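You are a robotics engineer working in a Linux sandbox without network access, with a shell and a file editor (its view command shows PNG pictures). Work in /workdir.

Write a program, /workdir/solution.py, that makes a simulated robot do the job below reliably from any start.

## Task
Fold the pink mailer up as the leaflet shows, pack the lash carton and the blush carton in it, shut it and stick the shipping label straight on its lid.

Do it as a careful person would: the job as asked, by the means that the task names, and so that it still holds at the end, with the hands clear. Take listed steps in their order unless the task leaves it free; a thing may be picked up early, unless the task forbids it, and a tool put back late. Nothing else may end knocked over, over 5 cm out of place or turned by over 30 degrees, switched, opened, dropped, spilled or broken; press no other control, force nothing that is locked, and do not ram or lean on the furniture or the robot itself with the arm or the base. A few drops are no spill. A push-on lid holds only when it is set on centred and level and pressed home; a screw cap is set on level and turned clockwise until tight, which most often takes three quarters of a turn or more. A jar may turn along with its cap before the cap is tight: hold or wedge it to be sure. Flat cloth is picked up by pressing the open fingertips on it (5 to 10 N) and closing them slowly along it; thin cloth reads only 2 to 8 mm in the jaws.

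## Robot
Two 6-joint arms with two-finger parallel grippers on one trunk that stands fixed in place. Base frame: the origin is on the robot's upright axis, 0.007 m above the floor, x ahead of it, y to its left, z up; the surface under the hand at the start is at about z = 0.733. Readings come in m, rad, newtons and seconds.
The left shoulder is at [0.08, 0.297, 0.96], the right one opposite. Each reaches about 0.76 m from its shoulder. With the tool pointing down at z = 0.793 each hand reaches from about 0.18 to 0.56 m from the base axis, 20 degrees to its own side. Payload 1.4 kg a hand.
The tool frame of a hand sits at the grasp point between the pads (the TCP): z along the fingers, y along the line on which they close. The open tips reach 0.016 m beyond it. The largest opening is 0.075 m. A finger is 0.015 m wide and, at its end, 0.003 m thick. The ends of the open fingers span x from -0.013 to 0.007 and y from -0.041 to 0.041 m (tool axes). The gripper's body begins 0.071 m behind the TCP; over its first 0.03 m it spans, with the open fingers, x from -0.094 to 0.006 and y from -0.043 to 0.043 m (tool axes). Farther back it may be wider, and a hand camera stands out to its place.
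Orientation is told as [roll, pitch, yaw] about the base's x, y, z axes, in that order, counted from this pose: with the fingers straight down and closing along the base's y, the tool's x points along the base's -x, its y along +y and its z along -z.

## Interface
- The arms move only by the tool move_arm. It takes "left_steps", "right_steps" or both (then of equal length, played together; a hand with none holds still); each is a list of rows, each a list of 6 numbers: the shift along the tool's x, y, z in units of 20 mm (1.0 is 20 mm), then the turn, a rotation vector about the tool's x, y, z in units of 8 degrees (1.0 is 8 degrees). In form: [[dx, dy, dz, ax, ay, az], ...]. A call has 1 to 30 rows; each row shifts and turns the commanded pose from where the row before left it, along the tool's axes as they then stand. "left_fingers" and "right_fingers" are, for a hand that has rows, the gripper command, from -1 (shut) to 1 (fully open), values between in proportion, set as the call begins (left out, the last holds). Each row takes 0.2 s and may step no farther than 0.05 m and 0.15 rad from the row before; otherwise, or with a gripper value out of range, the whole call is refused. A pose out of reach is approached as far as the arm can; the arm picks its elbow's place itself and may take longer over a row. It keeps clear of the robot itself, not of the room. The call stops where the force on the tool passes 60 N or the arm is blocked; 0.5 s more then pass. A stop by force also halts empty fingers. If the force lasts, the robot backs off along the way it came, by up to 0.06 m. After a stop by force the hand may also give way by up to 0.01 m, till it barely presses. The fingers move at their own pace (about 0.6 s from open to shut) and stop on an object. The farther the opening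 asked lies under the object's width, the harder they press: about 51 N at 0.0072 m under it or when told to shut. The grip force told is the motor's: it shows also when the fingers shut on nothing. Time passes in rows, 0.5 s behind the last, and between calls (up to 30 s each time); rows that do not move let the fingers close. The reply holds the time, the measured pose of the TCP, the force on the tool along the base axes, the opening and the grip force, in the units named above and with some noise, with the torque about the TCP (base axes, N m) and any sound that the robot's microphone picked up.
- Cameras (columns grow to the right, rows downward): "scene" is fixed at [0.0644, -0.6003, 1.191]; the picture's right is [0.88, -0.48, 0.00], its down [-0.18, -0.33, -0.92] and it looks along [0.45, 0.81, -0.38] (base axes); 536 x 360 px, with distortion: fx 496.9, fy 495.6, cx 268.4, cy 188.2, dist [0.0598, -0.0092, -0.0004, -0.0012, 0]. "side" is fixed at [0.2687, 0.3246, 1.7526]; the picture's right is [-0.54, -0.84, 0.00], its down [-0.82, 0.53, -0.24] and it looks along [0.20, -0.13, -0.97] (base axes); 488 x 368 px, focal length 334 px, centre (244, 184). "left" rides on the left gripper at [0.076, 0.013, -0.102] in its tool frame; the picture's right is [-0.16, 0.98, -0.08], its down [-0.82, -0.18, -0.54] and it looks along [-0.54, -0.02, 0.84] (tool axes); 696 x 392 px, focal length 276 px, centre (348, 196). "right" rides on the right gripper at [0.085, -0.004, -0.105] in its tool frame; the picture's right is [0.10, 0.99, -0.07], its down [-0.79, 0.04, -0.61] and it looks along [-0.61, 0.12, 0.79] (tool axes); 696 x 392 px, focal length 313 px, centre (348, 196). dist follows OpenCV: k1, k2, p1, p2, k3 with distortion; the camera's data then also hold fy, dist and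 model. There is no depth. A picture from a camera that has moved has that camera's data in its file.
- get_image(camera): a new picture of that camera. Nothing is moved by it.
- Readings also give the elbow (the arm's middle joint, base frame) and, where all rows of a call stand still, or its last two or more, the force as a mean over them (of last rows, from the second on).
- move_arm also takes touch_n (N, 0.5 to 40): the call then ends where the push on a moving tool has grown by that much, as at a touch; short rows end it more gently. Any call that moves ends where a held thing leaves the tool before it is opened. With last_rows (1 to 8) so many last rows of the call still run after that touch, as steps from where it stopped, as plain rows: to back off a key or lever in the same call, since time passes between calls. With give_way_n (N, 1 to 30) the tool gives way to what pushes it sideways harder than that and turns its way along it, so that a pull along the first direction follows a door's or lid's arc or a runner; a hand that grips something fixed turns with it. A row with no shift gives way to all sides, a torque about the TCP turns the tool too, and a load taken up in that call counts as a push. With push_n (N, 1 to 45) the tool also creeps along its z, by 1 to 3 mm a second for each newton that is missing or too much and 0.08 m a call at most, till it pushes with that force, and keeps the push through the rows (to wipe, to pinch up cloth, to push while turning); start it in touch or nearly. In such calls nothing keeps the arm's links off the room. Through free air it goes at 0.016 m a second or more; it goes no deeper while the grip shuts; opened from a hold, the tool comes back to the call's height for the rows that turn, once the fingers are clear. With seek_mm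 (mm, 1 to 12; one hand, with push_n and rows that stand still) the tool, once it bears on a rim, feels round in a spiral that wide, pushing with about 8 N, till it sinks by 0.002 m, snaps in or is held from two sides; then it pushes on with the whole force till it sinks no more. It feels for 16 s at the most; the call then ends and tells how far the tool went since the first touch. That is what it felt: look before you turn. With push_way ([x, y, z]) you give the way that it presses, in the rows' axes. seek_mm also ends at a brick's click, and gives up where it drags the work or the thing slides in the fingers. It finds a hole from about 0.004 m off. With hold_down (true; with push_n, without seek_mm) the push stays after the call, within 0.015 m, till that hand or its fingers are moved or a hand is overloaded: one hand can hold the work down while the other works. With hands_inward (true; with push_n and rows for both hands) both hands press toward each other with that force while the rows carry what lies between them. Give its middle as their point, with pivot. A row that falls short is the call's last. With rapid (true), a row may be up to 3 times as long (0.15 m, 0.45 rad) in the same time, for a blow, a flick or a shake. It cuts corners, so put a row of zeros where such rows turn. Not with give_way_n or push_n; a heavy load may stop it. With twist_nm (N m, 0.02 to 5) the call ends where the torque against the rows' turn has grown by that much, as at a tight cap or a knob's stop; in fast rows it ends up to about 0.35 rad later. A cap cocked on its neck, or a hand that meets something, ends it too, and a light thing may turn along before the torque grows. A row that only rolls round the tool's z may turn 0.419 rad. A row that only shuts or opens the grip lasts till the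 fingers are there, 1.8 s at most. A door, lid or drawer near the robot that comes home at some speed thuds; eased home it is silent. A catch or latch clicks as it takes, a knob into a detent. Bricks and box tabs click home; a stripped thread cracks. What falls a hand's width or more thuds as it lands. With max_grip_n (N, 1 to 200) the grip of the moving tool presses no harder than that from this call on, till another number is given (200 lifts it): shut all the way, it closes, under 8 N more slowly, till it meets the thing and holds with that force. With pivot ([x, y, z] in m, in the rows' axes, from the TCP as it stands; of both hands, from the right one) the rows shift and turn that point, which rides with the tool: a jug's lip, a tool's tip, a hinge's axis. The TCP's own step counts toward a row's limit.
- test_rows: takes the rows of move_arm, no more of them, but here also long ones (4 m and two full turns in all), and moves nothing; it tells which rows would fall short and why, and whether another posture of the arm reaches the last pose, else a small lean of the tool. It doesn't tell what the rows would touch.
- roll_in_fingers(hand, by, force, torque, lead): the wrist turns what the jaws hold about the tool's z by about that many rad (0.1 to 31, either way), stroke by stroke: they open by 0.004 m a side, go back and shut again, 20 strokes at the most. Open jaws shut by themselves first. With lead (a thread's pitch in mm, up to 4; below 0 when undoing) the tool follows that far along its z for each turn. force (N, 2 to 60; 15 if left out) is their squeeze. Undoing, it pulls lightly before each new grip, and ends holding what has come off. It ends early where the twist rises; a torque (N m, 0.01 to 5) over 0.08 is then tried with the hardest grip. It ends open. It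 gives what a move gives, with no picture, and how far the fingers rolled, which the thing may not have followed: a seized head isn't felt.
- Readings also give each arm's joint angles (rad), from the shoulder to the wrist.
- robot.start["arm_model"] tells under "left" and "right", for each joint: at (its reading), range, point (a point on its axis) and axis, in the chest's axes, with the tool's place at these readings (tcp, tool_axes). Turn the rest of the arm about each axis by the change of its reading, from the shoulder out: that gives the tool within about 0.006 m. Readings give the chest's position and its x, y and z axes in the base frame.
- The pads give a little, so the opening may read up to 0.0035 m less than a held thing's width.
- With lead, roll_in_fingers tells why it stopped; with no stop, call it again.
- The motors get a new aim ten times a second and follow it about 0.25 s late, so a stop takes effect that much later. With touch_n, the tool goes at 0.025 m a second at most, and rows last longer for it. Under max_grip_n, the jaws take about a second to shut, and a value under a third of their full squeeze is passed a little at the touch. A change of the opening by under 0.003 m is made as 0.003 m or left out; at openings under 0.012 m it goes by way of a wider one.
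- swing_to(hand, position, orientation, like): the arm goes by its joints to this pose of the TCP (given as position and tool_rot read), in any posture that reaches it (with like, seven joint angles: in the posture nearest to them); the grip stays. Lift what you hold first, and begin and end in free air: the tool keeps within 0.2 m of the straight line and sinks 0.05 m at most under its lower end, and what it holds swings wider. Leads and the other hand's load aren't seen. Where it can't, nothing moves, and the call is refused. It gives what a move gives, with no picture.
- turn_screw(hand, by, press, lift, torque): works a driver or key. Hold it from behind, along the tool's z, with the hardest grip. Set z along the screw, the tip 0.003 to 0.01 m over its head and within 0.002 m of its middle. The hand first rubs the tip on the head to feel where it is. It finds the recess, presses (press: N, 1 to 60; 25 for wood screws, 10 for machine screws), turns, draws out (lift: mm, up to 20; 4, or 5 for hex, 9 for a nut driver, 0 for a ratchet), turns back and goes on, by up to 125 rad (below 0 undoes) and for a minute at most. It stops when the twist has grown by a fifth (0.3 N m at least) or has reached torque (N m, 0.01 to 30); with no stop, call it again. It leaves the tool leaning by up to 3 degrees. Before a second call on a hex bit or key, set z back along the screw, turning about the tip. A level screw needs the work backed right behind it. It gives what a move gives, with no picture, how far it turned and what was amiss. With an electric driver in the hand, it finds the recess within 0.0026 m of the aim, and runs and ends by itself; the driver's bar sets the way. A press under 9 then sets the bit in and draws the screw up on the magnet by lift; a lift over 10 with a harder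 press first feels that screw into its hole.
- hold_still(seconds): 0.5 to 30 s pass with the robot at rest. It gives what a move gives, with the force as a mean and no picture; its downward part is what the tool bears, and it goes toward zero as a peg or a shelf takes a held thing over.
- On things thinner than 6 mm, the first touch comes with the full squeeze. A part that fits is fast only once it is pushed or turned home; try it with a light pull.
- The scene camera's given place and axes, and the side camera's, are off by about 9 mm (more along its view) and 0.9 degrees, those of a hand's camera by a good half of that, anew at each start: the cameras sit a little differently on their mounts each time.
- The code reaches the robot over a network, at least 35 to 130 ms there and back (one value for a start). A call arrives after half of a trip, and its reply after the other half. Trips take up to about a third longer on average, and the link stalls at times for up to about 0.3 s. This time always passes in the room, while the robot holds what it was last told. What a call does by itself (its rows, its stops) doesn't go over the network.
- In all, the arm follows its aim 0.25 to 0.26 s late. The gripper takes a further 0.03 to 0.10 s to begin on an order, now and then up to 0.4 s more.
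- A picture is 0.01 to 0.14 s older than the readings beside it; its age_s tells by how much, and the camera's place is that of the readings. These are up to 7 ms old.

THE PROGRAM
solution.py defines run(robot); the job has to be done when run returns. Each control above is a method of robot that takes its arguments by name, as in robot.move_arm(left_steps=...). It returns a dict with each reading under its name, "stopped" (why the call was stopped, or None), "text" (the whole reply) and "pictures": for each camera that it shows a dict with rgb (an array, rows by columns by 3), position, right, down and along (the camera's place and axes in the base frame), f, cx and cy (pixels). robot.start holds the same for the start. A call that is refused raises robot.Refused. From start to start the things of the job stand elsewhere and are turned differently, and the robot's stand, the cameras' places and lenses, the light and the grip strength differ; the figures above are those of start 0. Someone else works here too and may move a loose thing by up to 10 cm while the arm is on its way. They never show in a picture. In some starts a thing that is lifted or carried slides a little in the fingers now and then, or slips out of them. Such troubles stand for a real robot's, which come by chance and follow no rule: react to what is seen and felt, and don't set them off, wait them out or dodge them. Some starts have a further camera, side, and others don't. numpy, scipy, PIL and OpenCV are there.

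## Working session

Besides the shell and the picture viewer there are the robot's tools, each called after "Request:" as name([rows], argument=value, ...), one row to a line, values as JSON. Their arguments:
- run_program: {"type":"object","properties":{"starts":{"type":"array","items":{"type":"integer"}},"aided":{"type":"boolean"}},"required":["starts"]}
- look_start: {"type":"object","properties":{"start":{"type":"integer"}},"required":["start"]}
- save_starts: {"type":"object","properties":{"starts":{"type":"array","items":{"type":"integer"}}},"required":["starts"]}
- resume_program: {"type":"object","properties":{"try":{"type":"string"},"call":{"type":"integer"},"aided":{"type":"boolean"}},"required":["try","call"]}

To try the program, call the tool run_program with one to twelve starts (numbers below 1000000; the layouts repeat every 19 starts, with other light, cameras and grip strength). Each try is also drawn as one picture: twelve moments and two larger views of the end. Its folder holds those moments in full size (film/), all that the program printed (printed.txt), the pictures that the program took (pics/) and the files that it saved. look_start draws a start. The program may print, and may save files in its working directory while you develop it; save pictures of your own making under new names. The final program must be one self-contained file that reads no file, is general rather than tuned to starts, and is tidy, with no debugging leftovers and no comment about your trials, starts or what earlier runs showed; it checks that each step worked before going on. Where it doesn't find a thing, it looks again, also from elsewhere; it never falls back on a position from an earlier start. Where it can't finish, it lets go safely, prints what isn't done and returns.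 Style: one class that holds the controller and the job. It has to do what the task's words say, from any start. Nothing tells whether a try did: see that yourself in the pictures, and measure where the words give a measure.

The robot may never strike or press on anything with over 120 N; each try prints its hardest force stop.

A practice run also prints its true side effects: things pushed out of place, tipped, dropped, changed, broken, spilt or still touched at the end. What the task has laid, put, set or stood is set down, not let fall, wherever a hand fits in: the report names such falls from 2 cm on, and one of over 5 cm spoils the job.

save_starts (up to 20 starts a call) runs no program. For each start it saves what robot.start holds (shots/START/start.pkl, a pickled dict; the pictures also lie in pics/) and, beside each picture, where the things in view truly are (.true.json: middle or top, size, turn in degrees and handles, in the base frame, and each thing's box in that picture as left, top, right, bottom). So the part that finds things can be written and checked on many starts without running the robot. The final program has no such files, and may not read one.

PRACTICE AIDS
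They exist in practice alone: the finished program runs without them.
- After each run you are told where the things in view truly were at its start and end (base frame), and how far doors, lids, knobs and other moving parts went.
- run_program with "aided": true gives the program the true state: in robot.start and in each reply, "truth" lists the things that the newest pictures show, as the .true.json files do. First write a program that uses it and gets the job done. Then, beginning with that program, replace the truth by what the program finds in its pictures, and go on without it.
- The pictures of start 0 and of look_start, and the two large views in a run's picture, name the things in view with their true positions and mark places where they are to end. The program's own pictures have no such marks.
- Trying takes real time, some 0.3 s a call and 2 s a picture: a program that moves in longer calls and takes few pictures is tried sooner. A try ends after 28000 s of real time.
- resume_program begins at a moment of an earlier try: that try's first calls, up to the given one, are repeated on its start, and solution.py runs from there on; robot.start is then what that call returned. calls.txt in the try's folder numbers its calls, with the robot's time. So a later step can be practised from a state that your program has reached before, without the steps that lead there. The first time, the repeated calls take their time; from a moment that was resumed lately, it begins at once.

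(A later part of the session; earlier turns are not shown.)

```bash
cd /workdir && sed -n 11p rep.py | cut -c1-300; grep -n "def snap" -A12 dev/devlib.py | cut -c1-260; cat mont.py | cut -c1-200; python3 - <<'E'
import os,json
L=sorted(f for f in os.listdir('runs/143_start1036/pics') if f.endswith('png'))
C=[l.split() for l in open('runs/143_start1036/calls.txt')]
n=[c[0] for c in C if c[-1]=='get_image']
print(len(L),len(n)); k=len(L)-len(n)
print([(a,b) for a,b in zip(n,L[k:]) if 572<int(a)<590])
E
```

```text
SEC=[(16,-6,2),(-1,-14,5),(-21,-34,10.5),(-38,-58,18),(-56,-60,26)]
33:def snap(j,*a,**k):
34-    if j.robot.rep: j.robot.rep.snap(*a,**k)
35-def short(n): return ''.join(w[0] for w in n.split()[2:])
36-def true_box(T):
37-    m=T['pink mailer']; y=m['yaw']*DEG
38-    for n in('outer wall',):
39-        a,b=T.get('pink mailer right '+n),T.get('pink mailer left '+n)
40-        if a and b and 'pivot' in a: d=np.array(a['pivot'])-b['pivot']; y=np.arctan2(d[1],d[0])
41-    return level_pose(*(np.array(m['centre'])*1e3-[0,0,1.35]),y)
42-def status(j,tag='',*hands):
43-    R=j.robot; s=f'[{R.n} {j.reading["time"]}] {tag}'
44-    if not R.rep and len(hands)==2 and str(tag).startswith(('bend 98','hooked','in1','in2','turn','out','shut')) and tag!='turned' and j.angles['lid']<80: R.get_image(camera='left'); R.get_image(camera='scene')
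45-    for h in hands: s+=f' {h[0]}{(j.box[:3,:3].T@(j.tip(h)-j.goal[h][0])[:3,3]).round()+0} F{(j.box[:3,:3].T@np.array(j.reading[h+"_wrist_force"])).round()} w{j.opening(h):.1f}'
"""mont.py out cols width run name... : montage of a run's pictures"""
import sys,cv2,numpy as np
out,cols,w,run=sys.argv[1],int(sys.argv[2]),int(sys.argv[3]),sys.argv[4]; I=[]
for n in sys.argv[5:]:
    if '_start' in n: run=n; continue
    n,_,c=n.partition(':'); im=cv2.imread(f'runs/{run}/{n if "/" in n else "pics/"+n}.png')
    if c: a,b,cc,d=map(int,c.split(',')); im=im[b:d,a:cc]
    h=int(w*.6); s=min(w/im.shape[1],h/im.shape[0]); im=cv2.resize(im,None,fx=s,fy=s,interpolation=cv2.INTER_CUBIC); o=np.zeros((h,w,3),np.uint8); o[:im.shape[0],:im.shape[1]]=im[:h,:w]
    cv2.putText(o,n,(4,14),0,.5,(0,255,255),1); I.append(o)
while len(I)%cols: I.append(I[0]*0)
cv2.imwrite(out,np.vstack([np.hstack(I[i:i+cols]) for i in range(0,len(I),cols)]))
208 204
[('575', '609_left.png'), ('576', '610_scene.png'), ('580', '614_left.png'), ('581', '615_scene.png'), ('583', '617_left.png'), ('584', '618_scene.png'), ('586', '620_left.png'), ('587', '621_scene.png')]
```

```bash
cd /workdir && python3 mont.py v/a1.png 2 640 143_start1036 617_left:150,40,560,300 620_left:150,40,560,300 618_scene:150,110,400,290 621_scene:150,110,400,290
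```

```text
(no output)
```

View /workdir/v/a1.png

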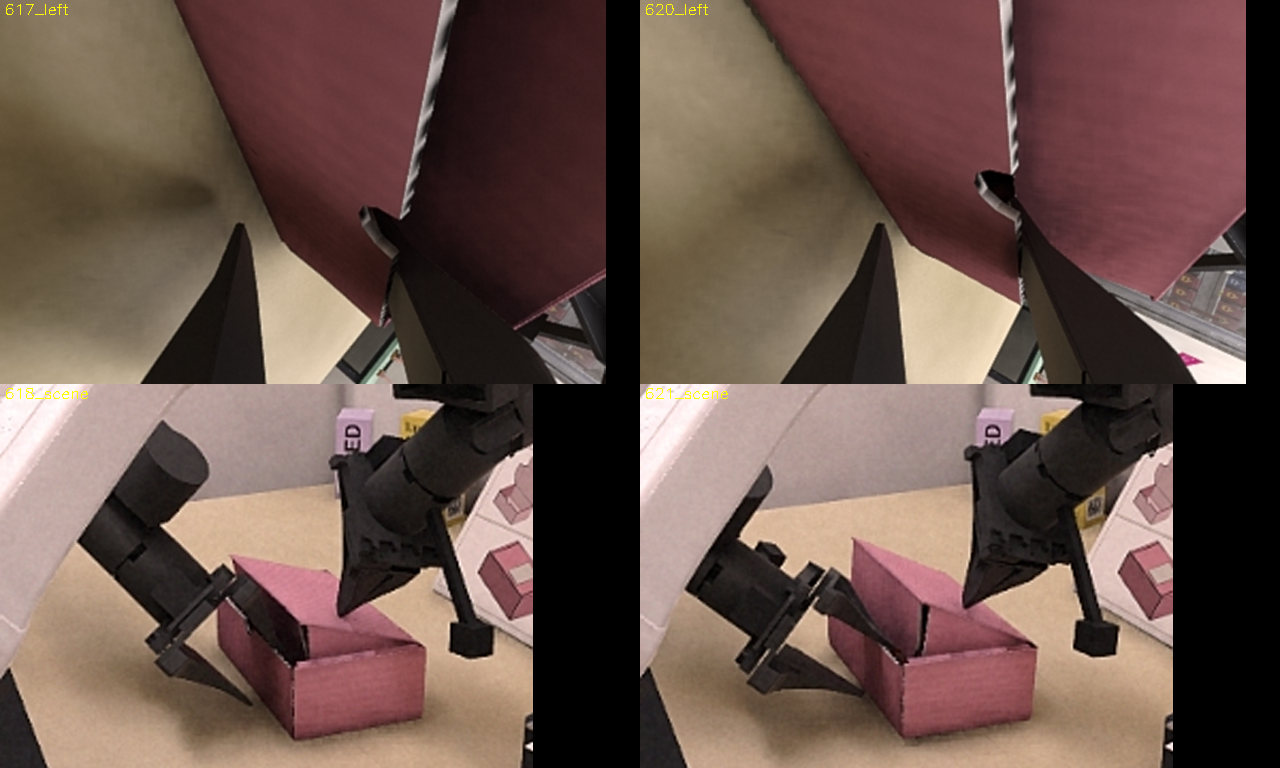

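```bash
cd /workdir && cat > t113.py <<'E'
import sw3,numpy as np,io,contextlib
S=sw3.S
with contextlib.redirect_stdout(io.StringIO()): R,j=sw3.prepared(0,sw3.case(0),2)
Z=j.box[2,3]
for fx,r,head in((50,62,-10),(58,62,-10),(58,70,-10),(66,70,-10),(66,78,-10),(58,70,-25),(66,78,-25)):
  o=[]
  for extra in (0,4):
    for press in (8,12,16,20):
      g=[]
      for Y in (30,110):
        j.box=S.level_pose(445,Y,Z,-88*S.DEG)
        p=j.near("right", S.carry(j.panel("lid", lid=66), (-fx, 119.4+r, 0)), S.slant(45, head), (-1, 0, 0), (0, -press/2-extra, -press))
        C={'left':j.command('left',*S.horn(j,-47,40,24)),'right':j.command('right',*p)}
        g.append(round(S.ball_gap(*[S.arm_balls(S.arm_frames(h,S.arm_joints(h,C[h])[0])) for h in C])))
      o.append(min(g))
  print(fx,r,head,o)
for y,z,p,side in((-88,92,56,.6),(-72,78,70,.6),(-95,88,70,.6),(-95,88,78,.6),(-95,88,70,1),(-95,88,78,1),(-95,88,78,1.4)):
  o=[]
  for X in (425,445):
    for Y in (10,30,70,110):
      j.box=S.level_pose(X,Y,Z,-88*S.DEG); t=S.horn(j,y,z,p,w=40,side=side)[0]; q=S.within_reach('left',t,j.read_joints('left')); d=S.invert(t)@q; F=S.arm_frames('left',S.arm_joints('left',t)[0]); B=S.arm_balls(F)
      o.append(f"{np.linalg.norm(S.to_rotvec(d[:3,:3]))/S.DEG:.0f}/{S.body_gap(F):.0f}/{(B[:,2]-B[:,3]).min()-Z:.0f}")
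  print(y,z,p,side,*o)
E
python3 t113.py
```

```text
50 62 -10 [16, 5, -5, -7, -5, -12, -7, -7]
58 62 -10 [17, 8, 1, -1, -2, -7, -5, -4]
58 70 -10 [11, 1, -2, -5, -8, -9, -7, -10]
66 70 -10 [14, 4, -6, -9, -1, -10, -14, -15]
66 78 -10 [9, -1, -11, -11, -3, -11, -15, -16]
58 70 -25 [41, 31, 23, 14, 18, 13, 8, 2]
66 78 -25 [35, 25, 18, 9, 18, 6, 3, -5]
-88 92 56 0.6 0/31/65 0/31/65 0/31/65 0/31/65 0/42/65 0/42/65 0/42/65 0/42/65
-72 78 70 0.6 0/-6/36 0/-6/36 2/-6/36 6/-6/36 0/14/36 0/14/36 2/14/36 5/14/36
-95 88 70 0.6 0/-20/46 0/-20/46 2/-20/46 5/-20/46 0/-5/46 0/-5/46 1/-5/46 5/-5/46
-95 88 78 0.6 2/-35/36 4/-35/36 8/-35/36 11/-35/36 2/-15/36 4/-15/36 8/-15/36 11/-15/36
-95 88 70 1 4/-11/43 5/-11/43 9/-11/43 12/-11/43 3/8/43 5/8/43 8/8/43 11/8/43
-95 88 78 1 9/-17/34 11/-17/34 14/-17/34 18/-17/34 9/3/34 10/3/34 14/3/34 17/3/34
-95 88 78 1.4 13/0/32 14/0/32 17/0/32 20/0/32 12/20/32 13/20/32 16/20/32 18/20/32
```

```bash
cd /workdir && python3 - <<'E'
s=open('rep.py').read()
s=s.replace("np.array([(x,s*y,z) for z,xb,t in((15.5,-5.5,1.6),(-21,-20,7)) for x in(xb,6) for y in(0,t)])]","np.array([(x,s*y,z) for z,xb,t in((15.5,-5.5,1.6),(0,-11.7,3.9)) for x in(xb,6) for y in(-STEP,t)]),np.array([(x,s*y,z) for z,xb,t in((0,-11.7,3.9),(-21,-20,7)) for x in(xb,6) for y in(0,t)])]")
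s=s.replace("SEC=[","import os; STEP=float(os.environ.get('STEP',0))\nSEC=[",1)
s=s.replace("['tip','fing','fin','fin','fin','pad'][i],V,['arm','pad'][i==5]","['tip','fing','fin','fin','fin','pad','pad'][i],V,['arm','pad'][i>=5]")
open('rep.py','w').write(s)
open('tk.py','a').write('''def E(self):
    def point(lid, up=0, press=0, draw=0):
        place = carry(self.panel("lid", lid=lid), (-O('fx',54), 119.4+O('fr',66), 0)) + [0, 0, up-O('off',0)/2]
        return self.near("right", place, slant(45, O('fh',-25)), (-1, 0, 0), (0, -draw, -press))
    f=self.force
    self.move(speed=60, left=[self.horn(-43, 40, 24, (0, f, -1.5))] * 2, right=[self.behind(push=0.9 * f)])
    self.move(left=[self.horn(-47, 40, 24)], right=[self.behind()])
    self.go("right", [self.behind(y=84), self.behind(-70, 80, 135), point(55, 35)], 0, speed=200)
    self.go("right", [point(58, 3)], speed=60)
    slid=0
    for press in range(6,26,2):
        self.go("right", [point(min(56+press,O('lmax',70)), 0, press, O('dr',.45)*press+O('kp',.25)*slid)], speed=60)
        slid=self.lag('right')@self.box[:3,1]
        if carry(invert(self.panel("lid", lid=O('lok',74))), self.place_of("right")+[0,0,O('off',0)/2])[2] > -10: break
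    status(self, f"in{press}", *SIDE); snap(self, "L f", 1.2)
    w=O('w',42); h=partial(self.horn,width=w)
    self.move(fingers={"left": w}, speed=60, left=[h(O('y1',-55), O('z1',64), O('p1',44))], right=[point(O('l2',71), 0, O('pr2',6), O('d2',1))]); status(self, "turn", *SIDE)
    self.move(speed=60, left=[h(O('y2',-60),O('z2',70),O('p2',58)), h(O('y3',-64),O('z3',82),O('p3',67)), h(O('y4',-70),O('z4',100),O('p3',67))], right=[point(O('l3',73), 0, O('pr3',7), O('d3',.5))]); status(self, "out", *SIDE)
    self.move(left=[self.shifted("left", (-60, -10, 30)), self.stand_by("left")], right=[point(85, 0, 8)])
    self.go("right", [point(85), point(85, 40)]); status(self, "shut", *SIDE)
''')
E
OLD=w=46,y2=-61,z2=68,p2=56,y3=-75,z3=80,p3=56,y4=-88,z4=92
for S in 0 0.15; do STEP=$S python3 sw3.py E hk=3 N=24 $OLD a=1, | cut -c1-220 | sed "s/$OLD/old/"; done
```

```text
old ok 24/24 lift>5:0 >15:0 mean 0.3 | shift 16 max 24 yaw 0.9 max 5 ghost 0 max 0 bent 13 peak 121 max 126
a=1,                         ok 24/24 lift>5:0 >15:0 mean 0.5 | shift 13 max 20 yaw 0.9 max 4 ghost 0 max 0 bent 13 peak 122 max 127
old ok 24/24 lift>5:0 >15:0 mean 0.5 | shift 19 max 31 yaw 0.9 max 4 ghost 0 max 0 bent 13 peak 122 max 126
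a=1,                         ok 24/24 lift>5:0 >15:0 mean 0.6 | shift 14 max 22 yaw 1.2 max 7 ghost 0 max 0 bent 13 peak 123 max 127
```

```bash
cd /workdir && OLD=w=46,y2=-61,z2=68,p2=56,y3=-75,z3=80,p3=56,y4=-88,z4=92; python3 sw3.py E hk=3 N=6 v=3 | grep -o "\] [a-z0-9]* \|BENT{[^}]*}" | grep -B1 BENT | paste -s | cut -c1-400; STEP=0.6 python3 sw3.py E hk=3 N=24 $OLD a=1, pr3=9,l3=74 | cut -c1-220 | sed "s/$OLD/old/";  STEP=0.3 python3 sw3.py E hk=3 N=32 i0=100 $OLD a=1, pr3=9,l3=74 | cut -c1-220 | sed "s/$OLD/old/"
```

```text
] in18 	BENT{'r': 3}	--	] in16 	BENT{'r': 3}	--	] in18 	BENT{'r': 4}
old ok 24/24 lift>5:18 >15:0 mean 7.1 | shift 40 max 58 yaw 2.6 max 7 ghost 0 max 0 bent 13 peak 125 max 130
a=1,                         ok 24/24 lift>5:6 >15:0 mean 3.9 | shift 19 max 35 yaw 7.3 max 16 ghost 0 max 0 bent 13 peak 125 max 132
pr3=9,l3=74                  ok 24/24 lift>5:4 >15:0 mean 4.0 | shift 17 max 37 yaw 7.8 max 15 ghost 0 max 0 bent 13 peak 127 max 136
old ok 32/32 lift>5:15 >15:2 mean 4.3 | shift 27 max 46 yaw 1.8 max 9 ghost 0 max 0 bent 20 peak 127 max 132
a=1,                         ok 26/32 lift>5:13 >15:7 mean 15.1 | shift 44 max 234 yaw 8.1 max 39 ghost 0 max 0 bent 20 peak 130 max 138
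pr3=9,l3=74                  ok 27/32 lift>5:13 >15:5 mean 11.5 | shift 37 max 192 yaw 8.6 max 32 ghost 0 max 0 bent 20 peak 133 max 140
```

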